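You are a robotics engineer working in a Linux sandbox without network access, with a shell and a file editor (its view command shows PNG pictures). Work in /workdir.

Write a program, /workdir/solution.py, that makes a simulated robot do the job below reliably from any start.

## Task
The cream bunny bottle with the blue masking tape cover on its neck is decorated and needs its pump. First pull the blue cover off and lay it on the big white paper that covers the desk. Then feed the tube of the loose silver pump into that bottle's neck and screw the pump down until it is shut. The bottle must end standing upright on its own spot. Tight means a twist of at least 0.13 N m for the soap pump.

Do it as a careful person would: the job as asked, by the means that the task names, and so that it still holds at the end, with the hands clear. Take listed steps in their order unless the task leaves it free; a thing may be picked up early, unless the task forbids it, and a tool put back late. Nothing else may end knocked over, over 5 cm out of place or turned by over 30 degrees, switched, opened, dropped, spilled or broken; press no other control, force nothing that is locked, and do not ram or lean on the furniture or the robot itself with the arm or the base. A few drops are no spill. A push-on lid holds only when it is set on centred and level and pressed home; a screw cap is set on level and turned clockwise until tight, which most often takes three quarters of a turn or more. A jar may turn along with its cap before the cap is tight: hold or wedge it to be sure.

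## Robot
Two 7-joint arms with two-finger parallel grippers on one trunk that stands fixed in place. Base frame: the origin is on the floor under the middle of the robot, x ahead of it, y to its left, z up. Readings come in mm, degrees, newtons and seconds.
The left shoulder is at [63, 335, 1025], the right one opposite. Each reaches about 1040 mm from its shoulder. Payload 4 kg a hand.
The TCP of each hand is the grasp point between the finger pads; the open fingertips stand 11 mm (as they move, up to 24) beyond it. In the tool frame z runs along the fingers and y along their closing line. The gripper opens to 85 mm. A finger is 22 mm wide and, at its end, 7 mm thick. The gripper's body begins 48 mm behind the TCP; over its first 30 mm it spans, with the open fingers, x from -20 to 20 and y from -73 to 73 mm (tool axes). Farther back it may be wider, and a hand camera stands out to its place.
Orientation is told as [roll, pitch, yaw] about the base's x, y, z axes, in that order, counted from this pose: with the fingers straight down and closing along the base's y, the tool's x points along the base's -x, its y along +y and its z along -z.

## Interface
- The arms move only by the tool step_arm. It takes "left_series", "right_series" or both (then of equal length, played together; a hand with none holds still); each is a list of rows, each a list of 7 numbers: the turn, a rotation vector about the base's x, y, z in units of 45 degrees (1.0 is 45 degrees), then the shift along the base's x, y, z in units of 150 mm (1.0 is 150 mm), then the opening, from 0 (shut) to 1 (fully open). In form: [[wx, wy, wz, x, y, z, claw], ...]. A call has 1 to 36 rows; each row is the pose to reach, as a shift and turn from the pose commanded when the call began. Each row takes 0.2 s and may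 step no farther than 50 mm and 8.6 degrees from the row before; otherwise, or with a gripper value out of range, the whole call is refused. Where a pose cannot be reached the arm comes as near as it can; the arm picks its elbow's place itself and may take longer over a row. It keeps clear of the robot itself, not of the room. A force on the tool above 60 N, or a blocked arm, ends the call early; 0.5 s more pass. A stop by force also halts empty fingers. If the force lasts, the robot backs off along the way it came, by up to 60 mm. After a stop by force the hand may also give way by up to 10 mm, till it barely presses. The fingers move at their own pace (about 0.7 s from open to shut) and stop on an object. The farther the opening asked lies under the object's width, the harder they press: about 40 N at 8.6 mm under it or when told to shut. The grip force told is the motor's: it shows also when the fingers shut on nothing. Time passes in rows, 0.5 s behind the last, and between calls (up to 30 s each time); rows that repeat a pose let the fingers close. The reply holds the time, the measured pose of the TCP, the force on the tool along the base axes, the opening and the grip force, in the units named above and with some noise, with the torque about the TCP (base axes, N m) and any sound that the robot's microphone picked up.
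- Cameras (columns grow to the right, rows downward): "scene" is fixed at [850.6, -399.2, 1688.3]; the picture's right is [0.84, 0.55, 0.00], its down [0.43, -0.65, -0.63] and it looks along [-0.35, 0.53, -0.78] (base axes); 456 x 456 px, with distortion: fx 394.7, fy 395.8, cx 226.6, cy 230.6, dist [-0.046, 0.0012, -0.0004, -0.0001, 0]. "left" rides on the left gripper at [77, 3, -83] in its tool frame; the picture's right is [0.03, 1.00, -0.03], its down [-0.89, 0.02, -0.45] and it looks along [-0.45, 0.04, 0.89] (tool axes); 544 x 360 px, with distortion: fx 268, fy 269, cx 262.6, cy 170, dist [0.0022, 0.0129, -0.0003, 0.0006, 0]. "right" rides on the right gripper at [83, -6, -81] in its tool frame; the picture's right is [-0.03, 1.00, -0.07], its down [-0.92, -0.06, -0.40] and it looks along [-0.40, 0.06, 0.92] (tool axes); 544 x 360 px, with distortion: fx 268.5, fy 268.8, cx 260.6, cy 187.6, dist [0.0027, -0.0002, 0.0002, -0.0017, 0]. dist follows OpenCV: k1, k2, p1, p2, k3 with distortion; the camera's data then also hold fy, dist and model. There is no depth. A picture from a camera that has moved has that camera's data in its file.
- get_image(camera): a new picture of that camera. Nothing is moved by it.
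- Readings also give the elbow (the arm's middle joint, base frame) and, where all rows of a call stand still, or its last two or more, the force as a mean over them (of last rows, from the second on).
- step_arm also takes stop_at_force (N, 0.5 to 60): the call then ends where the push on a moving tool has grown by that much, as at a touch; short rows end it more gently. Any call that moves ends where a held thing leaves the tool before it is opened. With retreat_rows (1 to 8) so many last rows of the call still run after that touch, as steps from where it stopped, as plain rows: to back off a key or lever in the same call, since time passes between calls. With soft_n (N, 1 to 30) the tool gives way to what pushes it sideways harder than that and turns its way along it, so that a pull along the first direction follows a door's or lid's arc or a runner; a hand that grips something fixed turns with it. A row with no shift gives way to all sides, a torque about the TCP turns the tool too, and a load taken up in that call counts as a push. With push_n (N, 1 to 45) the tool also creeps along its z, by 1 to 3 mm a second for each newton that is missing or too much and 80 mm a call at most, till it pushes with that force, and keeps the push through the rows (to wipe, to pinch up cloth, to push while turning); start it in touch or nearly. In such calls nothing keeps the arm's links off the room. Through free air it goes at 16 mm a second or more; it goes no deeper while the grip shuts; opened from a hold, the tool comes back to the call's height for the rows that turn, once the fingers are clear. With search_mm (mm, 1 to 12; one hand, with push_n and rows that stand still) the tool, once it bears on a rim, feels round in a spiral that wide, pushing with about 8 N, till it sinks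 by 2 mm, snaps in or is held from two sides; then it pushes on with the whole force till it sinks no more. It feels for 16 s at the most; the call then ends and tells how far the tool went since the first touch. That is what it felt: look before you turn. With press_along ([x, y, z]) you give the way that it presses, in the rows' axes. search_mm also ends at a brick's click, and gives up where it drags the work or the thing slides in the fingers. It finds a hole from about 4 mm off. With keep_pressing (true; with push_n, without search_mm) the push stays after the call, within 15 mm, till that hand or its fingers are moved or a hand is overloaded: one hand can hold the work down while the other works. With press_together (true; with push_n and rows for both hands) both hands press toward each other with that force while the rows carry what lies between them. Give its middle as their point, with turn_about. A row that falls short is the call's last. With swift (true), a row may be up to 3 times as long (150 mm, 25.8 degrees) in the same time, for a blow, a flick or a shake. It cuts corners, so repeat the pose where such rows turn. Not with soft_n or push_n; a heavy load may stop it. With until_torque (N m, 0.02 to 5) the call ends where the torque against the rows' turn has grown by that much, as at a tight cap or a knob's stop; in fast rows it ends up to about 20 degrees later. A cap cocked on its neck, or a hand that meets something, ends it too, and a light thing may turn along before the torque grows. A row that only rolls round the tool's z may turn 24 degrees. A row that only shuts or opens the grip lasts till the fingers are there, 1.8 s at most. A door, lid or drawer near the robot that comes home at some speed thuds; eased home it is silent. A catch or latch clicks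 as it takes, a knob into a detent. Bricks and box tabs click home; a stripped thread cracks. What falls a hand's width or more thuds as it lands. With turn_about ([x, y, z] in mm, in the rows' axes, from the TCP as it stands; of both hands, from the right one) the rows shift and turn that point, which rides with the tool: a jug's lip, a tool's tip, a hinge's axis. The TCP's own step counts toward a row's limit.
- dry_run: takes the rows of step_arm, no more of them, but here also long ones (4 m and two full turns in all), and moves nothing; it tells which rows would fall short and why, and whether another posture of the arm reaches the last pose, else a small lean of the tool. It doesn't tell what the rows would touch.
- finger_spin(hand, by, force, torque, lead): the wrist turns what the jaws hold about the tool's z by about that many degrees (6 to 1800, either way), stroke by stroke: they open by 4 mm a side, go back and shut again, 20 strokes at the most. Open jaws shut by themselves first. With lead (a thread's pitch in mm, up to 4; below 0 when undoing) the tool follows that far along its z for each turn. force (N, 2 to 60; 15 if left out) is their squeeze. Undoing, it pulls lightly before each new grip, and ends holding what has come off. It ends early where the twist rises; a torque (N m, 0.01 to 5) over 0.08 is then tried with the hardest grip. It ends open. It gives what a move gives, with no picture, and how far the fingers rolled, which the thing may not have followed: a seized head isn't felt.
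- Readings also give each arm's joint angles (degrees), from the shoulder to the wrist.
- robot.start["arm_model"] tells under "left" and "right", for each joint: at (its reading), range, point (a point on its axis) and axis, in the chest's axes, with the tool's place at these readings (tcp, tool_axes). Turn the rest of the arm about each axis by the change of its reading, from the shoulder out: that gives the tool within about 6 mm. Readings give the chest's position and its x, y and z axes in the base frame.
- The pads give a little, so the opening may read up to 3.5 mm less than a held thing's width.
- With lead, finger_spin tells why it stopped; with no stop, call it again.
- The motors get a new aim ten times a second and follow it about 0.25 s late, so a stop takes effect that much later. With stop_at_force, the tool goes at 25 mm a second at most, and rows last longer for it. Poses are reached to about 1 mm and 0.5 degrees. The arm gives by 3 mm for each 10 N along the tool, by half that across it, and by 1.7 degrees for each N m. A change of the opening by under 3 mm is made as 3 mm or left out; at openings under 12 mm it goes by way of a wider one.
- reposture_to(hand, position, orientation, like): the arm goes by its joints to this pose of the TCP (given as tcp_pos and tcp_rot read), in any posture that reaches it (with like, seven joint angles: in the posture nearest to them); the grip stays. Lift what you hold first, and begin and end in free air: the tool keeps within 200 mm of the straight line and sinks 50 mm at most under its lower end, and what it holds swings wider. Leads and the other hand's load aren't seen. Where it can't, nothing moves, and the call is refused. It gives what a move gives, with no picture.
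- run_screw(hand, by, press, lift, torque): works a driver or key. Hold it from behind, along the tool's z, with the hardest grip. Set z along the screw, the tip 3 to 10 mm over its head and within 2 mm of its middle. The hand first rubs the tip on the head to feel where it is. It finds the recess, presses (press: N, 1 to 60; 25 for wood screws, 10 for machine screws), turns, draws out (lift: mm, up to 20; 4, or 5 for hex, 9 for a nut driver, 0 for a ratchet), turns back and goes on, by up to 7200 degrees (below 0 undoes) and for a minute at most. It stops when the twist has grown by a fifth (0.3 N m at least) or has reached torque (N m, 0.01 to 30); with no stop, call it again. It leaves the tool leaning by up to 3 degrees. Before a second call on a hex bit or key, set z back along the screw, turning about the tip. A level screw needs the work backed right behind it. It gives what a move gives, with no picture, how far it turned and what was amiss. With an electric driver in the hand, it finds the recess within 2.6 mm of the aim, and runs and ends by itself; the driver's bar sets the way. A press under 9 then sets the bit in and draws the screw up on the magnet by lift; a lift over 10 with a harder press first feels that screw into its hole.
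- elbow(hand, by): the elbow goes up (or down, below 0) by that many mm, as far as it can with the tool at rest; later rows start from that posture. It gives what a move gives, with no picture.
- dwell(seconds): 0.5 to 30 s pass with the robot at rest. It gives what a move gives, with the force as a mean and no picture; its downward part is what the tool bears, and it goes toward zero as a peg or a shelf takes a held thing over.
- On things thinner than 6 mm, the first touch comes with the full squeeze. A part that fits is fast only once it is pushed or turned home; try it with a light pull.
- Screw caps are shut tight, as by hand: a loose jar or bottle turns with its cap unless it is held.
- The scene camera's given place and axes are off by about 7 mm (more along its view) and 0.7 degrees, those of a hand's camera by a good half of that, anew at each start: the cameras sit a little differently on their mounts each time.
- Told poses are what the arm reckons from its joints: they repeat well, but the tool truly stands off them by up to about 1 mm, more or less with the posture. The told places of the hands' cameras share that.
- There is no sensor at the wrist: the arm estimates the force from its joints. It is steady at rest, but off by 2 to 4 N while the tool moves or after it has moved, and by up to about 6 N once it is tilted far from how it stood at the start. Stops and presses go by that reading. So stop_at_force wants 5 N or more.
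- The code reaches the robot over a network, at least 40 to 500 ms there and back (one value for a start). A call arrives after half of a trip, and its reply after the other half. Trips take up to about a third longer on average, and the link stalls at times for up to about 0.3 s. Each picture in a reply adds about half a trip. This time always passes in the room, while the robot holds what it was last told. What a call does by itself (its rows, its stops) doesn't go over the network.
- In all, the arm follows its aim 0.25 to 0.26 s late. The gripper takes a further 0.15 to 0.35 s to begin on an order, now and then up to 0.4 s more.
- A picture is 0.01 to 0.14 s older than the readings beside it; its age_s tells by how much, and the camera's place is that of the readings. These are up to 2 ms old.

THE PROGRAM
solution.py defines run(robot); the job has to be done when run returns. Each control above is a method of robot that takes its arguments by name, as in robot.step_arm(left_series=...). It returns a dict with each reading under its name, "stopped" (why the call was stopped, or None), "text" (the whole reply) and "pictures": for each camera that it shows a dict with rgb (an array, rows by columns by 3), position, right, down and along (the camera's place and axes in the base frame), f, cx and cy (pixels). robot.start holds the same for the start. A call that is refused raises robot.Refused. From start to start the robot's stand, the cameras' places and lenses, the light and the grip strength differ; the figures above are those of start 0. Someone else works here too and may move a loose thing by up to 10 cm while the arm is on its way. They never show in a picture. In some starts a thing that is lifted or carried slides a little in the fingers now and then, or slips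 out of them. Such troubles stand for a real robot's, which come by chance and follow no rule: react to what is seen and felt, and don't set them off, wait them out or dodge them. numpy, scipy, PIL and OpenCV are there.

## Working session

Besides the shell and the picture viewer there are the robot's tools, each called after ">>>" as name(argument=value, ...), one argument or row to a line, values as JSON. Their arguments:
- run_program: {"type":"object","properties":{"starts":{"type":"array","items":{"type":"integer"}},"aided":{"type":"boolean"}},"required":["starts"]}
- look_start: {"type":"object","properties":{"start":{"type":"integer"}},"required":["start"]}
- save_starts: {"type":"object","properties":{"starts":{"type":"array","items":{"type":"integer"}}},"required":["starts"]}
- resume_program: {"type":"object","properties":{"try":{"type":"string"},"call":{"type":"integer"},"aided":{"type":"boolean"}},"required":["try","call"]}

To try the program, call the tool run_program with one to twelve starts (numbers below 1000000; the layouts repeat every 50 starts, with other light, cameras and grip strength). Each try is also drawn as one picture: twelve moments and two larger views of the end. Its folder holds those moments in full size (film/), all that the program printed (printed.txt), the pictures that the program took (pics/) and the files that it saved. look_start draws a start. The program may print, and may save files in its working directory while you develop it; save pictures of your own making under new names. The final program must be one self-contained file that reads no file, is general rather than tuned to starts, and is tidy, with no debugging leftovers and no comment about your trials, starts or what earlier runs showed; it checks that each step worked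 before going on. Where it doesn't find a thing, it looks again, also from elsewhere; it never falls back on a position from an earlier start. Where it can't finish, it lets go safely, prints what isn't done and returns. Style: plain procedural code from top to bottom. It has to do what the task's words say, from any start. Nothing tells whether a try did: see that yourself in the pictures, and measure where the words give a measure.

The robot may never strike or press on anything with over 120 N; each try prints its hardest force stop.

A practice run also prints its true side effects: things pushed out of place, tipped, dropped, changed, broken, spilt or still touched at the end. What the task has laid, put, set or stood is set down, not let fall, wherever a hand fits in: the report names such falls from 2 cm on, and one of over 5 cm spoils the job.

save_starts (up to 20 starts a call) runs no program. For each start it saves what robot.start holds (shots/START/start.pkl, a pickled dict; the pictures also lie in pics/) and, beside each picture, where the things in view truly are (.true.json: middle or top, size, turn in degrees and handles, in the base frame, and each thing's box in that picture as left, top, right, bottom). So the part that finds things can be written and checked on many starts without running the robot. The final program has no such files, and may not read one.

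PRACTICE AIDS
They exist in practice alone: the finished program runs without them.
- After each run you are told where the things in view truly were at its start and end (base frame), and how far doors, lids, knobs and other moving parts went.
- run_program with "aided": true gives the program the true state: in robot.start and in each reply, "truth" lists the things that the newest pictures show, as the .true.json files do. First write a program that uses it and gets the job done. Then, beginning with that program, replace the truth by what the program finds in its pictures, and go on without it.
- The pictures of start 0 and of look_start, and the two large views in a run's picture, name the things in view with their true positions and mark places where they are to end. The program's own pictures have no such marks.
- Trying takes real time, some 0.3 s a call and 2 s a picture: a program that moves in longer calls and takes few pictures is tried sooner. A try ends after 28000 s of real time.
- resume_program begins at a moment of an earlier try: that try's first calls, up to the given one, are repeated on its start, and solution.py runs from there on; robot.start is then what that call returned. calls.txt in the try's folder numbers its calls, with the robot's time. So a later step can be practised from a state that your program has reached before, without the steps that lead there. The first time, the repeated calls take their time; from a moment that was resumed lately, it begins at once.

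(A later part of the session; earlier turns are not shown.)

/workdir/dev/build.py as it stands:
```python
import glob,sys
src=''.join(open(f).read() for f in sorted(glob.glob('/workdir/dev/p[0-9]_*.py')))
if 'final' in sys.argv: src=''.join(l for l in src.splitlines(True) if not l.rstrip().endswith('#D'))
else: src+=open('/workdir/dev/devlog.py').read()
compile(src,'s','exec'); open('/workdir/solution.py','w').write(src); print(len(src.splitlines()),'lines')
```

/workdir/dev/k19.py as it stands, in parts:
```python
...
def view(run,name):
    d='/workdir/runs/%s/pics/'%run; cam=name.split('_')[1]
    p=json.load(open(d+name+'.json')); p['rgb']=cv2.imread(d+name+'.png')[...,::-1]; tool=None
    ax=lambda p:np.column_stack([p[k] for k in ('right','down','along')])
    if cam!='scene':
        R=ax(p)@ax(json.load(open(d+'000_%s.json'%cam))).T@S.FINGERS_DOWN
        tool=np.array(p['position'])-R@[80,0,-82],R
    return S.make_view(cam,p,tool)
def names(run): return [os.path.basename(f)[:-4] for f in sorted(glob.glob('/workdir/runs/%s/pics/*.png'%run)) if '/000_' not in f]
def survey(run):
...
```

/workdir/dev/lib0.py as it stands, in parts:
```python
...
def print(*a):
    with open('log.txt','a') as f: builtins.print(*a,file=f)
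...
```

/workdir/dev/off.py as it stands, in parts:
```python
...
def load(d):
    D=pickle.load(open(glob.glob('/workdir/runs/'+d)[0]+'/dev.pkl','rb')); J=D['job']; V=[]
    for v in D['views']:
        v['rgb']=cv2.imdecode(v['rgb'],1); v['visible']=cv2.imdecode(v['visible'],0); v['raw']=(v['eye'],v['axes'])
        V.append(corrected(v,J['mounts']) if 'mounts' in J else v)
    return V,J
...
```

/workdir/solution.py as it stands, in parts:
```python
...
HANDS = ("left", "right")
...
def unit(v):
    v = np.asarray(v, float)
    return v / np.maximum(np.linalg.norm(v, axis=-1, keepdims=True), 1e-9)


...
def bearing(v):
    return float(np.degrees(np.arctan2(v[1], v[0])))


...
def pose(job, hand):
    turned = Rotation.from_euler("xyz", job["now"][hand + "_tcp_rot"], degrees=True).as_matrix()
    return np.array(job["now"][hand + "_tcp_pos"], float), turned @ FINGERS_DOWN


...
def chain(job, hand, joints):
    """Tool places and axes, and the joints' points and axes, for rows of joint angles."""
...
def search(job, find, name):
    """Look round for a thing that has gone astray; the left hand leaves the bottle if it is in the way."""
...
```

```bash
cd /workdir && python3 dev/build.py && cat dev/devlog.py | head -120; cat dev/show.py
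```

```text
1583 lines


import sys, pickle, traceback, time
DEV = {"truth": {}, "views": [], "t0": time.time()}
np.set_printoptions(precision=2, suppress=True, linewidth=250)
def log(*a):
    with open("log.txt", "a") as f: print(*[round(float(x), 2) if isinstance(x, (float, np.floating)) else x for x in a], file=f)
def dev_truth(r):
    t = r.get("truth") or []
    if isinstance(t, dict): t = t.get("things", [])
    for x in t: DEV["truth"][x["name"]] = x
def dev_start(job): dev_truth(job["now"])
def dev_view(job, camera, reply, view):
    dev_truth(reply)
    log("  view", len(DEV["views"]), camera)
    DEV["views"].append(dict(view, rgb=cv2.imencode(".png", view["rgb"])[1], visible=cv2.imencode(".png", view["visible"])[1], truth=dict(DEV["truth"]), tool=pose(job, "right"), gap=gap(job, "right"), held=job.get("held"), where=traceback.extract_stack()[-3].name))
def dev_step(job, hands, like=None):
    r = job["now"]; dev_truth(r); T = DEV["truth"]
    for h in hands:
        p, R = pose(job, h)
        log("   ", h[0], r["t"], p - job.get("foot", 0), "az %.1f pt %.1f" % (bearing(R[:, 2]), -np.degrees(np.arcsin(R[2, 2]))), "F", r[h + "_force"], "M", r[h + "_wrist_torque"][2], "gap", r[h + "_finger_gap"], round(job["opening"][h], 1), r[h + "_gripper_force"], "q", np.round(r[h + "_joint angles"]).astype(int), "" if like is None else np.round(like).astype(int))
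    for l in r["text"].split("\n"):
        if l and not l.startswith(("t:", "left_", "right_", "chest", "right joints allow", "left joints allow")): log("      !", l[:300])
def dev_size():
    return DEV["truth"]["soap dispenser bottle"]["size"][2] / 145
def dev_pump(c, A):
    T = DEV["truth"]
    if "soap pump plunger" not in T or "soap pump" not in T: return ""
    a = -unit(T["soap pump plunger"]["axis"]); t = np.array(T["soap pump"]["centre"]) + 52.2 * dev_size() * a
    b = T["soap dispenser bottle"]
    return "| err %s axis err %s yaw %s tilt %s h %.1f pl %s btilt %s byaw %s" % (c - t, np.degrees(A[:, 2] - a), T["soap pump"]["yaw"], T["soap pump"]["tilt"], (t[2] - b["foot_top_z"][0]) / dev_size(), T["soap pump plunger"]["now"], b["tilt"], b["yaw"])
def dev_mouth(m):
    b = DEV["truth"].get("soap dispenser bottle")
    return "" if not b else "| err %s tilt %s" % (m - [*b["centre"][:2], b["centre"][2] + b["size"][2] / 2], b["tilt"])
def dev_survey(job, views):
    log("survey", job["foot"], job["size"], job["pump"][0] - job["foot"], dev_mouth(job["foot"] + 145 * job["size"] * UP), dev_pump(*job["pump"]), time.time() - DEV["t0"])
def dev_twist(job):
    out = []
    for _ in range(3):
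        job["now"] = job["robot"].dwell(seconds=0.5); out.append([twist(job, h) for h in HANDS])
    log("    twist L,R", np.array(out).T.ravel(), job["now"]["left_force"], job["now"]["right_force"])
def dev_crash():
    print(traceback.format_exc()[-600:])
def dev_end(job):
    log("end", job["now"]["t"], time.time() - DEV["t0"])
    pickle.dump({"views": DEV["views"], "job": {k: v for k, v in job.items() if k not in ("robot", "space", "now")}}, open("dev.pkl", "wb"))
def load_job(robot, d):
    job = pickle.load(open('/workdir/runs/%s/dev.pkl' % d, 'rb'))['job']
    job.update(robot=robot, now=robot.dwell(seconds=0.5)); job["space"] = free_space(job)
    job["opening"] = {h: 0 if job["now"][h + "_gripper_force"] > 5 else gap(job, h) for h in HANDS}
    return job
def dev_pull(job, lead, bottom):
    T = DEV["truth"]; c = T.get("masking tape cover"); b = T.get("soap dispenser bottle")
    if c and b: log("pull", job["now"]["t"], "lead", lead, "hand", pose(job, "right")[0][2] - bottom, "F", job["now"]["right_force"][2], job["now"]["left_force"][2], "grip", job["now"]["right_gripper_force"], "cover", c["centre"][2] - on_bottle(job, COVER_MIDDLE)[2], c["tilt"], "bottle", b["centre"][2] - b["size"][2] / 2 - job["foot"][2], b["tilt"])
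# show.py RUN PREFIX COUNT [SKIP]: log lines from the first one starting with PREFIX
import sys,re
L=[l for l in open('/workdir/runs/%s/log.txt'%sys.argv[1]).read().split('\n')]
i=[k for k,l in enumerate(L) if l.startswith(sys.argv[2])][int(sys.argv[4]) if len(sys.argv)>4 else 0]
for l in L[i:i+int(sys.argv[3])]:
    l=re.sub(r' q \[.*','',l).replace('np.float64',''); l=re.sub(r'(\.\d)\d(?=[ \]])',r'\1',l) if l.startswith('    ') else l
    print(re.sub(' +',' ',l)[:140])
```

>>> run_program(
  starts=[190,193],
  aided=true,
)

```text
start 190: the program ran to its end; ended at 574 s after 289 calls; force stops 0; side effects: none; picture: runs/060_start190/film.png
truly, at the start (base frame, mm): soap dispenser bottle middle [786.0, 72.0, 871.0], turned -94.0 degrees; kitchen roll middle [545.0, -320.0, 912.0], turned -35.0 degrees; glitter jar lid middle [615.0, 68.0, 913.0], turned 66.0 degrees; soap pump plunger middle [604.0, -118.0, 809.0], slid to -0.0 (shut 0.0, open 12.0); soap pump middle [699.0, -122.0, 809.0], turned -92.0 degrees; glitter jar middle [615.0, 68.0, 855.0], turned 66.0 degrees; wood stain jar lid middle [678.0, 214.0, 917.0], turned 91.0 degrees
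truly, at the end (base frame, mm): soap dispenser bottle middle [783.0, 71.0, 871.0], turned -94.0 degrees; wood stain jar lid middle [673.0, 215.0, 917.0], turned 92.0 degrees; glitter jar lid middle [615.0, 68.0, 913.0], turned 66.0 degrees; kitchen roll middle [545.0, -320.0, 912.0], turned -35.0 degrees; soap pump plunger middle [792.0, 68.0, 980.0], slid to -0.0 (shut 0.0, open 12.0); wood stain jar middle [674.0, 215.0, 857.0], turned 92.0 degrees; soap pump middle [783.0, 71.0, 886.0], turned 68.0 degrees; glitter jar middle [615.0, 68.0, 855.0], turned 66.0 degrees
truly, parts that move: soap pump plunger slides from 0 (shut) to 12 (open) mm: -0 at the start, -0 to -0 on the way, -0 at the end
The pump is shut after 358 degrees, with 1.01 N m.
Done.

start 193: the program ran to its end; ended at 546 s after 247 calls; force stops 0; side effects: none; picture: runs/060_start193/film.png
truly, at the start (base frame, mm): soap dispenser bottle middle [834.0, 12.0, 819.0], turned -95.0 degrees
truly, at the end (base frame, mm): soap dispenser bottle middle [832.0, 12.0, 819.0], turned -96.0 degrees; soap pump plunger middle [841.0, 11.0, 921.0], slid to -0.0 (shut 0.0, open 12.0); soap pump middle [832.0, 12.0, 832.0], turned 84.0 degrees
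truly, parts that move: soap pump plunger slides from 0 (shut) to 12 (open) mm: -0 at the start, -0 to -0 on the way, -0 at the end; ink pad lid turns from 0 (shut) to 180 (open) degrees: 180 at the start, 180 to 180 on the way, 180 at the end
The pump is shut after 362 degrees, with 0.89 N m.
Done.
```

```bash
cd /workdir; ls runs/059_start193 runs/059_start193/film; ls runs/059_start193/pics | tail -30 | tr '\n' ' '; tail -75 runs/059_start193/calls.txt | cut -c1-200; cat dev/k19.py
```

```text
runs/059_start193:
calls.txt
film
film.png
pics
printed.txt
solution.py

runs/059_start193/film:
00_0s.png
01_26s.png
02_46s.png
03_74s.png
04_94s.png
05_152s.png
06_180s.png
07_225s.png
08_267s.png
09_332s.png
10_391s.png
11_460s.png
141_right.json 141_right.png 144_right.json 144_right.png 146_right.json 146_right.png 153_right.json 153_right.png 155_right.json 155_right.png 157_right.json 157_right.png 167_right.json 167_right.png 170_right.json 170_right.png 173_right.json 173_right.png 176_right.json 176_right.png 188_right.json 188_right.png 197_right.json 197_right.png 206_right.json 206_right.png 223_right.json 223_right.png 240_right.json 240_right.png 145 307.6 s step_arm
146 308.6 s step_arm
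147 309.0 s get_image
148 311.9 s step_arm
149 314.1 s step_arm
150 319.0 s step_arm
151 329.9 s step_arm
152 332.1 s step_arm
153 334.3 s step_arm
154 336.2 s step_arm
155 338.2 s step_arm
156 341.6 s step_arm
157 341.9 s get_image
158 344.5 s step_arm
159 346.4 s step_arm
160 348.6 s step_arm
161 350.8 s step_arm
162 352.7 s step_arm
163 354.5 s step_arm
164 357.8 s step_arm
165 358.1 s get_image
166 360.8 s step_arm
167 362.6 s step_arm
168 365.2 s step_arm
169 367.6 s step_arm
170 369.5 s step_arm
171 371.3 s step_arm
172 374.6 s step_arm
173 374.9 s get_image
174 377.6 s step_arm
175 378.6 s step_arm
176 380.4 s step_arm
177 382.3 s step_arm
178 384.1 s step_arm
179 385.9 s step_arm
180 387.6 s step_arm
181 388.6 s step_arm
182 390.6 s step_arm
183 391.7 s step_arm
184 393.5 s step_arm
185 395.1 s reposture_to
186 396.9 s step_arm
187 398.0 s step_arm
188 401.2 s step_arm
189 401.6 s get_image
190 404.3 s step_arm
191 405.5 s step_arm
192 407.3 s step_arm
193 409.2 s step_arm
194 411.0 s step_arm
195 412.8 s step_arm
196 414.5 s step_arm
197 415.7 s step_arm
198 418.5 s step_arm
199 419.5 s step_arm
200 421.4 s step_arm
201 422.7 s reposture_to
202 424.7 s step_arm
203 425.9 s step_arm
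204 429.1 s step_arm
205 429.5 s get_image
206 432.3 s step_arm
207 433.3 s step_arm
208 435.2 s step_arm
209 437.0 s step_arm
210 438.8 s step_arm
211 441.2 s step_arm
212 442.9 s step_arm
213 444.7 s step_arm
214 446.5 s step_arm
215 448.3 s step_arm
216 450.0 s step_arm
217 454.2 s reposture_to
218 457.5 s reposture_to
219 460.1 s reposture_to
# survey views of any run (aided or not) from its pics/, cached
import sys,glob,json,os,pickle,importlib.util,warnings
import numpy as np, cv2
warnings.simplefilter('ignore'); np.set_printoptions(precision=2,suppress=True,linewidth=200)
src=''.join(l for f in sorted(glob.glob('/workdir/dev/p[0-9]_*.py')) for l in open(f) if not l.rstrip().endswith('#D'))
import types; S=types.ModuleType('S'); exec(src,S.__dict__)
def view(run,name):
    d='/workdir/runs/%s/pics/'%run; cam=name.split('_')[1]
    p=json.load(open(d+name+'.json')); p['rgb']=cv2.imread(d+name+'.png')[...,::-1]; tool=None
    ax=lambda p:np.column_stack([p[k] for k in ('right','down','along')])
    if cam!='scene':
        R=ax(p)@ax(json.load(open(d+'000_%s.json'%cam))).T@S.FINGERS_DOWN
        tool=np.array(p['position'])-R@[80,0,-82],R
    return S.make_view(cam,p,tool)
def names(run): return [os.path.basename(f)[:-4] for f in sorted(glob.glob('/workdir/runs/%s/pics/*.png'%run)) if '/000_' not in f]
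def survey(run):
    N=names(run); k=[i for i,n in enumerate(N[:12]) if 'scene' in n][-1]
    V=[view(run,n) for n in N[:k+13]]; c='/workdir/dev/cache/sv_%s.pkl'%run
    if os.path.exists(c): job=pickle.load(open(c,'rb'))
    else:
        job={'mounts':S.calibrate(V)}; W=[S.corrected(v,job['mounts']) for v in V]
        cover=S.find_cover(W,needed=3); job['foot']=np.r_[cover[:2],S.find_desk_height(W,cover)]; job['size']=(cover[2]-job['foot'][2])/139
        pickle.dump(job,open(c,'wb'))
    return job,[S.corrected(v,job['mounts']) for v in V]
def parts(V,s,c,A): return np.array([S.edge_support(V,p,s,c,A)[0] for p in (S.COLLAR,S.HEAD,S.SPOUT,S.TUBE)])
if __name__=='__main__':
    job,V=survey(sys.argv[1]); print(job)
    f=S.fit_lying_pump
    def g(*a):
        r=f(*a); print(a[2],round(S.bearing(-a[3][:,2])),'->',r[0],round(S.bearing(-r[1][:,2])),round(r[2],2),parts(V,job['size'],*r[:2])); return r
    S.fit_lying_pump=g
    S.find_lying_pump(V,job['size'],job['foot']-[80,80,0],320)
    for dz in (-6,-3,0,3,6): g(V,job['size'],np.array([709,-142,job['foot'][2]+15.3*job['size']+dz]),S.lying_axes(-3,1),2.5)
```

View /workdir/runs/059_start193/film.png

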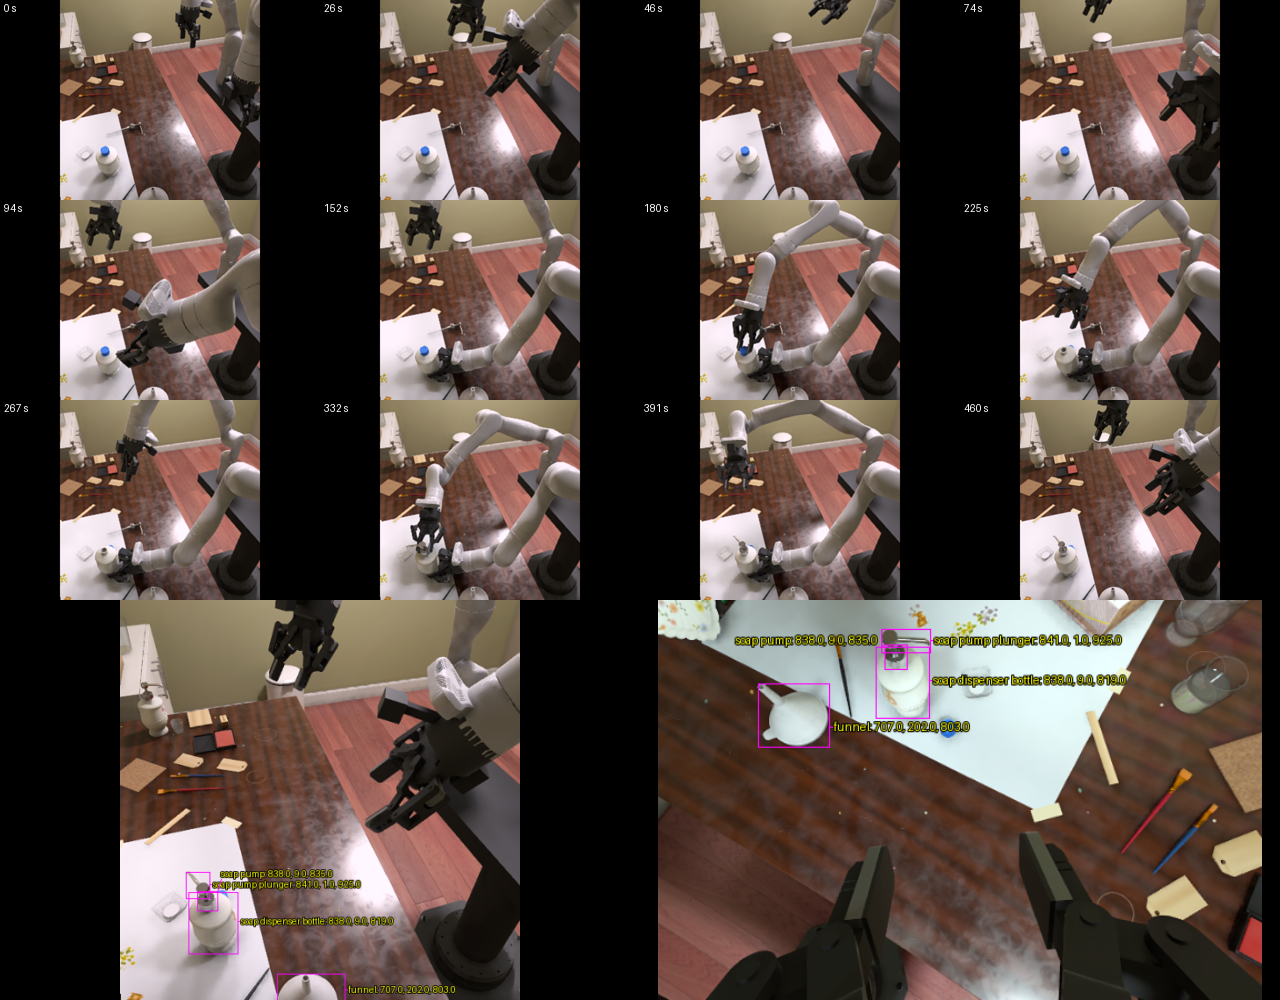

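```bash
cd /workdir; python3 dev/build.py >/dev/null; cat >> solution.py <<'E'


def run(robot):
    job = {"robot": robot, "now": robot.start, "opening": {"left": 0, "right": 46}}
    print(robot.start["text"])
    job["now"] = robot.dwell(seconds=0.5)
    for h in HANDS:
        p, R = pose(job, h)
        print(h, p, bearing(R[:, 2]), np.degrees(np.arcsin(-R[2, 2])), np.linalg.norm(p - 310 * R[:, 2] - [63, 335 if h == "left" else -335, 1025]))
E
```

```text
(no output)
```

>>> resume_program(
  try="059_start193",
  call=175,
)

```text
start 193: the program ran to its end; ended at 380 s after 1 calls; force stops 0; side effects: dispenser is still touched; picture: runs/061_start193/film.png
truly, at the start (base frame, mm): soap dispenser bottle middle [834.0, 12.0, 819.0], turned -95.0 degrees; funnel middle [707.0, 202.0, 803.0], turned 145.0 degrees
truly, at the end (base frame, mm): soap dispenser bottle middle [836.0, 11.0, 819.0], turned -96.0 degrees; masking tape cover middle [817.0, -84.0, 756.0], turned -113.0 degrees; soap pump plunger middle [839.0, 3.0, 925.0], slid to -0.0 (shut 0.0, open 12.0); soap pump middle [836.0, 11.0, 835.0], turned 23.0 degrees; flat paintbrush middle [834.0, 160.0, 749.0], turned 38.0 degrees; glue dish middle [924.0, -98.0, 755.0], turned 31.0 degrees; funnel middle [707.0, 202.0, 803.0], turned 145.0 degrees; yellow flower cut-out middle [1030.0, -20.0, 746.0], its own corners [[1009.0, -37.0, 746.0], [1048.0, -43.0, 746.0], [1054.0, -18.0, 746.0], [1013.0, 3.0, 746.0]], 100% lying open; bunny cut-out middle [1027.0, 83.0, 746.0], its own corners [[999.0, 68.0, 746.0], [1018.0, 55.0, 746.0], [1052.0, 96.0, 746.0], [1022.0, 107.0, 746.0]], 100% lying open; lilac flower cut-out middle [1083.0, -50.0, 746.0], its own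 corners [[1058.0, -58.0, 746.0], [1091.0, -73.0, 746.0], [1105.0, -42.0, 746.0], [1072.0, -21.0, 746.0]], 100% lying open; pink flower cut-out middle [1085.0, 168.0, 746.0], its own corners [[1058.0, 156.0, 746.0], [1089.0, 145.0, 746.0], [1102.0, 192.0, 746.0], [1089.0, 197.0, 746.0]], 100% lying open; acrylic block middle [1138.0, 64.0, 751.0], turned 0.0 degrees; wooden stir stick middle [904.0, -365.0, 746.0], turned 37.0 degrees; cotton swab middle [1028.0, 310.0, 748.0], turned -107.0 degrees; glue bottle middle [1179.0, 127.0, 789.0], turned -30.0 degrees; glue bottle cap middle [1179.0, 127.0, 833.0], turned -30.0 degrees
truly, parts that move: soap pump plunger slides from 0 (shut) to 12 (open) mm: -0 at the start, -0 to -0 on the way, -0 at the end; butterfly box lid turns from 0 (shut) to 100 (open) degrees: -0 at the start, -0 to -0 on the way, -0 at the end
t: 378.6
left_tcp_pos: [820.8, 17.7, 767.2]
left_tcp_rot: [0.1, 62.8, 153.8]
left_force: [-0.6, 1.3, 1.0]
left_wrist_torque: [-0.4, 0.27, -0.02]
left_finger_gap: 60.4
left_gripper_force: 40.0
left_joint angles: [34.0, 70.3, 24.6, 82.4, 18.7, -37.5, -35.4]
left_elbow: [391.9, 113.0, 1163.9]
right_tcp_pos: [871.9, -96.5, 935.2]
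right_tcp_rot: [1.0, 70.0, -104.6]
right_force: [1.2, -3.2, -0.6]
right_wrist_torque: [0.22, 0.24, 0.27]
right_finger_gap: 46.0
right_gripper_force: 0.0
right_joint angles: [-3.8, 88.0, -6.5, 2.2, -63.1, 78.6, 86.3]
right_elbow: [478.9, -363.0, 1041.1]
right hand out of reach, approached as far as the arm can: row 1 (row 1: joint 4 at its end (1 is at the shoulder); short by 7.0 mm and 1.0 degrees)
right joints allow a turn about the tool's z of: [260.0, -80.0]
chest position: [0.1, 0.0, 1024.6]
chest axes: [[1.0, 0.0, 0.0], [0.0, 1.0, 0.0], [0.0, 0.0, 1.0]]
left [820.8  17.7 767.2] -26.312433249694973 27.199955151150572 558.8362848537993
right [871.9 -96.5 935.1] 74.33583654091156 19.99682387318331 731.6303649582196
```

```bash
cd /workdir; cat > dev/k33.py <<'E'
import sys; sys.path.insert(0,'/workdir/dev')
from k19 import *
run=sys.argv[1]
job,V=survey(run); print(job['foot'],job['size'])
for n in names(run)[15:]:
    if 'right' in n:
        v=view(run,n); p=json.load(open('/workdir/runs/%s/pics/000_right.json'%run))
        R=v['axes']@np.column_stack([p[k] for k in ('right','down','along')]).T@S.FINGERS_DOWN
        print(n[:3],np.round(v['eye']-R@[80,0,-82]-job['foot']).astype(int),round(S.bearing(R[:,2])),round(np.degrees(np.arcsin(-R[2,2]))),end=' | ')
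F=sorted(glob.glob('/workdir/runs/%s/film/*.png'%run))
ims=[cv2.imread(f) for f in F[6:]]
cv2.imwrite('/workdir/dev/t.png',np.vstack([np.hstack(ims[:3]),np.hstack(ims[3:])]))
E
python3 dev/k33.py 059_start190
```

```text
[783.44  71.01 794.23] 1.0594395218993262
058 [ -73 -301  409] 45 45 | 063 [ -73 -301  408] 45 45 | 066 [ -73 -301  408] 45 45 | 078 [-214 -202  464] 31 55 | 085 [-376 -234  500] 8 32 | 095 [-355 -512  490] 40 30 | 102 [-226 -395  469] 6 55 | 109 [-124 -509  430] 60 32 | 114 [ -74 -300  409] 45 45 | 121 [ -74 -300  409] 45 45 | 123 [ -74 -300  409] 45 45 | 126 [ -74 -300  409] 45 45 | 128 [ -74 -300  409] 45 45 | 130 [ -74 -300  409] 45 45 | 132 [ -74 -300  409] 45 45 | 135 [-28 -42 209] 52 45 | 172 [ -32 -104   81] 30 45 | 183 [ -9 -55 241] 78 20 | 185 [ 38 -58 214] 77 20 | 187 [  2 -10 176] 77 20 | 193 [-155 -193  174] 2 71 | 196 [-152 -192   85] 2 71 | 198 [-151 -192   46] 2 71 | 208 [  5 -12 323] 77 20 | 210 [  6  -8 319] 77 23 | 213 [  6  -8 263] 77 23 | 216 [  5  -8 225] 77 22 | 227 [-10 -78 180] 77 20 | 236 [-11 -80 181] 77 20 | 245 [-11 -82 181] 77 20 | 254 [-11 -83 180] 77 20 | 263 [-11 -81 179] 77 20 | 272 [-11 -81 178] 77 20 | 280 [-12 -81 178] 77 20 | 289 [-11 -81 178] 77 20 | 297 [-11 -81 178] 77 20 | 307 [-11 -82 177] 77 20 | 315 [-32 -74 184] 62 20 | 324 [-39 -69 179] 57 20 | 332 [-11 -80 176] 77 20 | 350 [-10 -81 176] 77 20 | 357 [-10 -81 177] 77 20 | 364 [-164 -237  332] 45 45 | 
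```

View /workdir/dev/t.png

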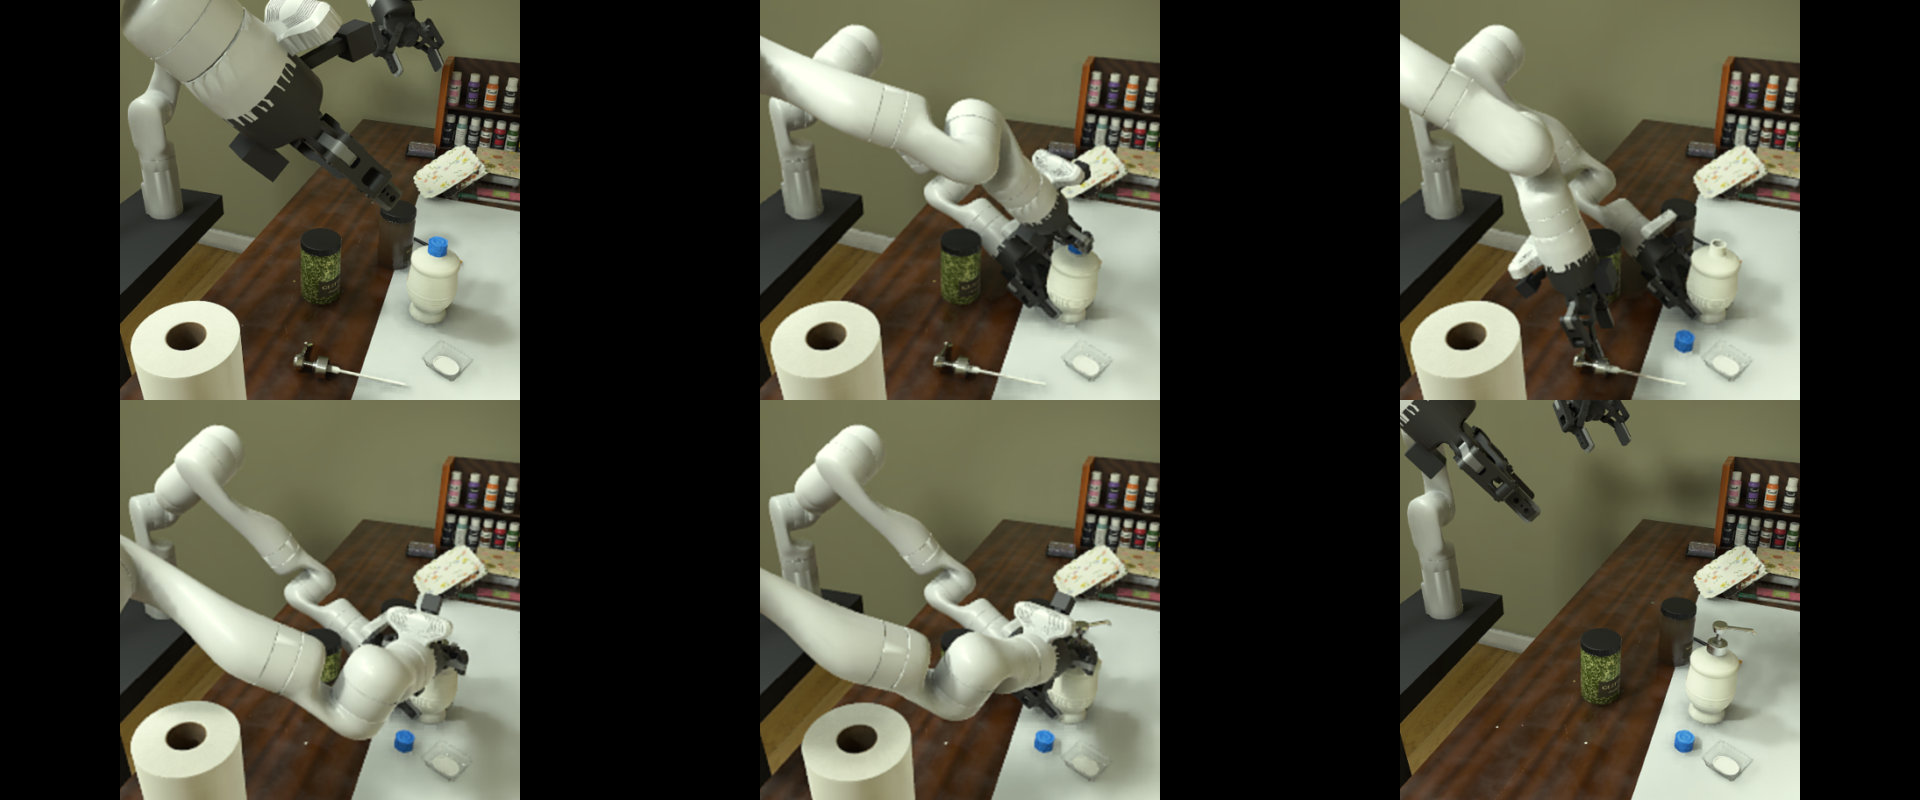

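```bash
cd /workdir; grep get_image runs/059_start190/calls.txt | tail -9 | tr '\n' ';'; tail -12 solution.py
```

```text
251 545.3 s get_image;259 560.8 s get_image;268 578.1 s get_image;276 592.5 s get_image;284 607.0 s get_image;292 626.4 s get_image;309 652.2 s get_image;316 663.9 s get_image;322 680.0 s get_image;def dev_pull(job, lead, bottom):
    T = DEV["truth"]; c = T.get("masking tape cover"); b = T.get("soap dispenser bottle")
    if c and b: log("pull", job["now"]["t"], "lead", lead, "hand", pose(job, "right")[0][2] - bottom, "F", job["now"]["right_force"][2], job["now"]["left_force"][2], "grip", job["now"]["right_gripper_force"], "cover", c["centre"][2] - on_bottle(job, COVER_MIDDLE)[2], c["tilt"], "bottle", b["centre"][2] - b["size"][2] / 2 - job["foot"][2], b["tilt"])


def run(robot):
    job = {"robot": robot, "now": robot.start, "opening": {"left": 0, "right": 46}}
    print(robot.start["text"])
    job["now"] = robot.dwell(seconds=0.5)
    for h in HANDS:
        p, R = pose(job, h)
        print(h, p, bearing(R[:, 2]), np.degrees(np.arcsin(-R[2, 2])), np.linalg.norm(p - 310 * R[:, 2] - [63, 335 if h == "left" else -335, 1025]))
```

```bash
cd /workdir && sed -n '259,285p' runs/059_start190/calls.txt | tr '\n' ';'
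```

```text
259 560.8 s get_image;260 563.6 s step_arm;261 565.6 s step_arm;262 567.6 s step_arm;263 568.9 s step_arm;264 571.0 s step_arm;265 572.7 s step_arm;266 574.6 s step_arm;267 577.9 s step_arm;268 578.1 s get_image;269 580.8 s step_arm;270 582.5 s step_arm;271 584.6 s step_arm;272 586.7 s step_arm;273 588.6 s step_arm;274 590.5 s step_arm;275 592.3 s step_arm;276 592.5 s get_image;277 595.4 s step_arm;278 597.3 s step_arm;279 599.4 s step_arm;280 602.2 s step_arm;281 604.0 s step_arm;282 605.6 s step_arm;283 606.8 s step_arm;284 607.0 s get_image;285 611.0 s step_arm;
```

>>> resume_program(
  try="059_start190",
  call=267,
)

```text
start 190: the program ran to its end; ended at 579 s after 1 calls; force stops 0; side effects: paper towels tipped; paper towels was pushed out of place; dispenser is still touched; picture: runs/062_start190/film.png
truly, at the start (base frame, mm): soap dispenser bottle middle [786.0, 72.0, 871.0], turned -94.0 degrees; kitchen roll middle [545.0, -320.0, 912.0], turned -35.0 degrees; glitter jar lid middle [615.0, 68.0, 913.0], turned 66.0 degrees; soap pump plunger middle [604.0, -118.0, 809.0], slid to -0.0 (shut 0.0, open 12.0); soap pump middle [699.0, -122.0, 809.0], turned -92.0 degrees; glitter jar middle [615.0, 68.0, 855.0], turned 66.0 degrees; wood stain jar lid middle [678.0, 214.0, 917.0], turned 91.0 degrees
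truly, at the end (base frame, mm): soap dispenser bottle middle [786.0, 72.0, 871.0], turned -95.0 degrees; soap pump middle [786.0, 72.0, 886.0], turned 156.0 degrees; soap pump plunger middle [790.0, 80.0, 981.0], slid to -0.0 (shut 0.0, open 12.0); masking tape cover middle [756.0, -23.0, 805.0], turned -114.0 degrees; glue dish middle [829.0, -54.0, 804.0], turned -28.0 degrees; wood stain jar middle [663.0, 219.0, 857.0], turned 94.0 degrees; wood stain jar lid middle [663.0, 219.0, 917.0], turned 94.0 degrees; glitter jar middle [582.0, 79.0, 855.0], turned 65.0 degrees; glitter jar lid middle [582.0, 79.0, 913.0], turned 65.0 degrees; flat paintbrush middle [756.0, 298.0, 798.0], turned -32.0 degrees; yellow flower cut-out middle [995.0, 43.0, 794.0], its own corners [[973.0, 25.0, 794.0], [1014.0, 20.0, 794.0], [1020.0, 46.0, 794.0], [976.0, 67.0, 794.0]], 100% lying open; bunny cut-out middle [988.0, 152.0, 794.0], its own corners [[959.0, 136.0, 794.0], [980.0, 123.0, 794.0], [1015.0, 167.0, 794.0], [983.0, 177.0, 794.0]], 100% lying open; lilac flower cut-out middle [1051.0, 13.0, 794.0], its own corners [[1026.0, 3.0, 794.0], [1061.0, -11.0, 794.0], [1075.0, 22.0, 794.0], [1039.0, 44.0, 794.0]], 100% lying open; pink flower cut-out middle [1048.0, 244.0, 794.0], its own corners [[1019.0, 231.0, 794.0], [1053.0, 219.0, 794.0], [1066.0, 270.0, 794.0], [1051.0, 275.0, 794.0]], 100% lying open; acrylic block middle [1116.0, 123.0, 800.0], turned 9.0 degrees; wooden stir stick middle [862.0, -315.0, 795.0], turned 8.0 degrees
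truly, parts that move: soap pump plunger slides from 0 (shut) to 12 (open) mm: -0 at the start, -0 to -0 on the way, -0 at the end
t: 577.4
left_tcp_pos: [771.5, 77.0, 881.1]
left_tcp_rot: [1.0, 63.4, 156.8]
left_force: [2.2, 3.8, 5.0]
left_wrist_torque: [-0.11, 0.85, -0.58]
left_finger_gap: 83.2
left_gripper_force: 63.5
left_joint angles: [35.7, 53.5, 30.1, 100.7, 26.2, -41.0, -39.5]
left_elbow: [340.0, 136.0, 1271.9]
right_tcp_pos: [766.6, -12.2, 967.9]
right_tcp_rot: [0.6, 70.1, -105.3]
right_force: [0.7, 2.0, -1.6]
right_wrist_torque: [0.19, -0.13, -0.03]
right_finger_gap: 48.5
right_gripper_force: 0.1
right_joint angles: [-11.5, 64.6, -36.2, 62.0, -50.5, 46.2, 107.9]
right_elbow: [429.0, -412.0, 1209.2]
right joints allow a turn about the tool's z of: [290.0, -120.0]
chest position: [0.0, -0.0, 1024.8]
chest axes: [[1.0, 0.0, 0.0], [0.0, 1.0, 0.0], [0.0, 0.0, 1.0]]
left [771.5  77.1 881.1] -24.318346812251217 26.595630215447045 478.04993435778283
right [766.6 -12.3 968.4] 73.9555521906331 19.898452115917827 626.4010022803913
```

```bash
cd /workdir; cp dev/final_059.py solution.py; cat > dev/k34.py <<'E'
# elbow heights (over desk) at each stand_back of aided runs
import sys,re,glob,pickle; sys.path.insert(0,'/workdir/dev')
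from k19 import *
for d in sorted(sum([glob.glob('/workdir/runs/%s*'%a) for a in sys.argv[1:]],[])):
    if not os.path.exists(d+'/dev.pkl'): continue
    job=pickle.load(open(d+'/dev.pkl','rb'))['job']; out=[]; q=None; prev=''
    for l in open(d+'/log.txt'):
        if l.startswith('    r '): q=np.array(re.search(r'q \[([^\]]*)\]',l).group(1).split(),float)
        if l.startswith('STROKE'):
            P=S.chain(job,'right',q[None])[2][0]; sh,el,wr=P[1],P[3],P[5]
            u=S.unit(wr-sh); r=(el-sh)-u*((el-sh)@u); up=S.unit(S.UP-u*u[2])
            out.append('%d'%np.degrees(np.arctan2(r@np.cross(u,up),r@up)))
    print(d[-12:],'L',round(job['left azimuth']),job.get('stroke'),'swivel',' '.join(out))
E
python3 dev/k34.py 060 044 035 033
```

```text
033_start102 L -80 (66.0, 12.0) swivel 1 1 0 1 0 -2
033_start103 L -80 (66.0, 12.0) swivel -70 -69 -70 -70 -70 -69
033_start107 L -80 (66.0, 12.0) swivel -74 -74 -73 -76 -79 -78
033_start109 L -58 (67.0, 22.0) swivel -75 -77 -77 -74 -77 -77 -75 -74
033_start111 L -80 (78.0, 33.0) swivel -22 -22 -21 -23 -24 -24 -25 -23
033_start112 L -80 (69.0, 15.0) swivel -68 -63 -68 -66 -68 -66
033_start113 L -80 (66.0, 12.0) swivel -53 -52 -52 -59 -59 -58
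033_start114 L -80 (72.0, 51.0) swivel 8 10 8 10 9 8 10 9 7 10 8 10 12 14
/033_start82 L -76 (43.0, 22.0) swivel -20 -24 -22 -26 -29 -31 -33 -35 -38 -39 -42 -43 -43
/033_start92 L -80 (81.0, 36.0) swivel -18 -18 -19 -19 -18 -19 -19 -18
/033_start98 L -68 (66.0, 12.0) swivel -71 -70 -69 -70 -71 -71 -70
/033_start99 L -70 (67.0, 13.0) swivel -70 -63 -68 -68 -66 -67
035_start115 L -76 (67.0, 13.0) swivel -36 -35 -37 -39 -39 -39
035_start118 L -80 (39.0, 0.0) swivel 74 74 74 74 74 73 72 74
/035_start66 L -56 (63.0, 24.0) swivel -53 -55 -55 -59 -63 -66 -68 -72
/035_start83 L -64 (37.0, 16.0) swivel -12 -16 -17 -20 -23 -27 -28 -32 -35 -37 -40 -43 -45
/035_start87 L -80 (66.0, 12.0) swivel -53 -53 -53 -54 -55 -57 -57
/035_start90 L -88 (43.0, 22.0) swivel -1 -6 -9 -10 -13 -16 -19 -22 -25 -28 -31 -34 -36 -35
044_start113 L -80 (66.0, 12.0) swivel -52 -53 -55 -56 -57 -55
044_start118 L -80 (66.0, 12.0) swivel -54 -57 -58 -59 -64 -65 -64 -62
044_start138 L -80 (66.0, 12.0) swivel -45 -46 -54 -54 -53 -52 -51
044_start140 L -88 (43.0, 22.0) swivel -5 -8 -10 -12 -16 -18 -22 -25 -27 -30 -32 -35 -37
044_start144 L -72 (65.0, 11.0) swivel -76 -76 -75 -77 -76 -74 -73
044_start145 L -80 (66.0, 12.0) swivel -31 -56 -56 -59 -61 -63 -62
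044_start146 L -80 (66.0, 12.0) swivel -51 -51 -56 -56 -57 -60 -58
044_start162 L -80 (66.0, 12.0) swivel -53 -52 -66 -70 -68 -66 -65 -65
/044_start82 L -76 (43.0, 4.0) swivel -50 -56 -56 -61 -67 -72 -77 -79 -77
/044_start90 L -24 (77.0, 56.0) swivel 10 12 15 16 17 19 24 26 27 31 31 31 43
/044_start92 L -80 (81.0, 36.0) swivel 
/044_start99 L -72 (68.0, 14.0) swivel -73 -63 -66 -68 -67 -67 -66
060_start190 L -88 (46.0, 25.0) swivel -8 -12 -14 -15 -18 -20 -23 -25 -27 -30 -32 -34 -35
060_start193 L -74 (66.0, 12.0) swivel -60 -62 -62 -63 -63 -65 -65 -64
```

```bash
cd /workdir; ls -d runs/036*; cat runs/036*/printed.txt | cut -c1-260 | head -30; tail -25 runs/036*/solution.py | head -40
```

```text
runs/036_start118
start 335.0 [ -9.01  -5.95 265.46] [1.0, 77.3, -139.9] [441.9, -399.9, 1187.0] [-8.9, 68.2, -73.7, 79.0, 147.8, 25.1, -87.7] [1.2, -1.5, 2.2] None []
elbow 338.3 [ -8.71  -6.25 264.96] [1.1, 77.2, -139.9] [405.1, -350.9, 1264.2] [-2.2, 56.0, -49.3, 79.3, 174.4, 18.4, -134.8] [0.9, -0.6, 0.8] None []
elbow 339.6 [ -8.61  -6.35 264.96] [1.0, 77.2, -140.0] [406.0, -350.9, 1264.1] [-2.2, 56.0, -49.3, 79.3, 174.3, 18.4, -134.8] [0.9, -0.6, 0.8] None []
elbow 340.9 [ -8.61  -6.35 265.06] [1.0, 77.2, -140.0] [406.0, -350.9, 1264.1] [-2.2, 56.0, -49.3, 79.3, 174.3, 18.4, -134.8] [0.9, -0.6, 0.8] None []
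down 344.4 [ -8.21  -6.25 205.16] [0.9, 77.3, -140.1] [447.9, -388.1, 1178.1] [-7.2, 69.4, -64.1, 81.1, 167.6, 25.5, -110.8] [1.0, -0.7, 3.4] None []
elbow 346.3 [ -8.41  -5.95 205.46] [1.1, 77.3, -139.8] [438.0, -370.9, 1204.2] [-5.0, 65.5, -56.7, 81.2, 174.5, 24.5, -124.3] [0.6, -1.2, 3.0] None []
elbow 347.6 [ -8.31  -6.15 205.06] [1.0, 77.2, -140.0] [438.0, -370.9, 1204.2] [-5.0, 65.5, -56.8, 81.2, 174.5, 24.5, -124.2] [0.6, -1.2, 3.0] None []
down 350.7 [ -8.31  -6.15 175.16] [0.9, 77.3, -140.1] [461.1, -399.0, 1134.2] [-8.4, 75.8, -69.2, 81.5, 168.2, 28.1, -103.7] [0.8, -1.8, 2.8] None []
def load_job(robot, d):
    job = pickle.load(open('/workdir/runs/%s/dev.pkl' % d, 'rb'))['job']
    job.update(robot=robot, now=robot.dwell(seconds=0.5)); job["space"] = free_space(job)
    job["opening"] = {h: 0 if job["now"][h + "_gripper_force"] > 5 else gap(job, h) for h in HANDS}
    return job
def dev_pull(job, lead, bottom):
    T = DEV["truth"]; c = T.get("masking tape cover"); b = T.get("soap dispenser bottle")
    if c and b: log("pull", job["now"]["t"], "lead", lead, "hand", pose(job, "right")[0][2] - bottom, "F", job["now"]["right_force"][2], job["now"]["left_force"][2], "grip", job["now"]["right_gripper_force"], "cover", c["centre"][2] - on_bottle(job, COVER_MIDDLE)[2], c["tilt"], "bottle", b["centre"][2] - b["size"][2] / 2 - job["foot"][2], b["tilt"])


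def run(robot):
    job = load_job(robot, '035_start118')
    def show(tag):
        r = job["now"]; print(tag, r["t"], pose(job, "right")[0] - job["foot"], r["right_tcp_rot"], r["right_elbow"], r["right_joint angles"], r["right_force"], r["stopped"], [l for l in r["text"].split("\n") if l and not l.startswith(("t:", "left", "right", "chest"))])
    show("start")
    for _ in range(3):
        try:
            job["now"] = robot.elbow(hand="right", by=200); show("elbow")
        except robot.Refused as e: print("refused", e)
    nudge(job, "right", -60 * UP, pace=5, stop_at_force=8); show("down")
    for _ in range(2):
        try:
            job["now"] = robot.elbow(hand="right", by=200); show("elbow")
        except robot.Refused as e: print("refused", e)
    nudge(job, "right", -30 * UP, pace=3, stop_at_force=8); show("down")
```

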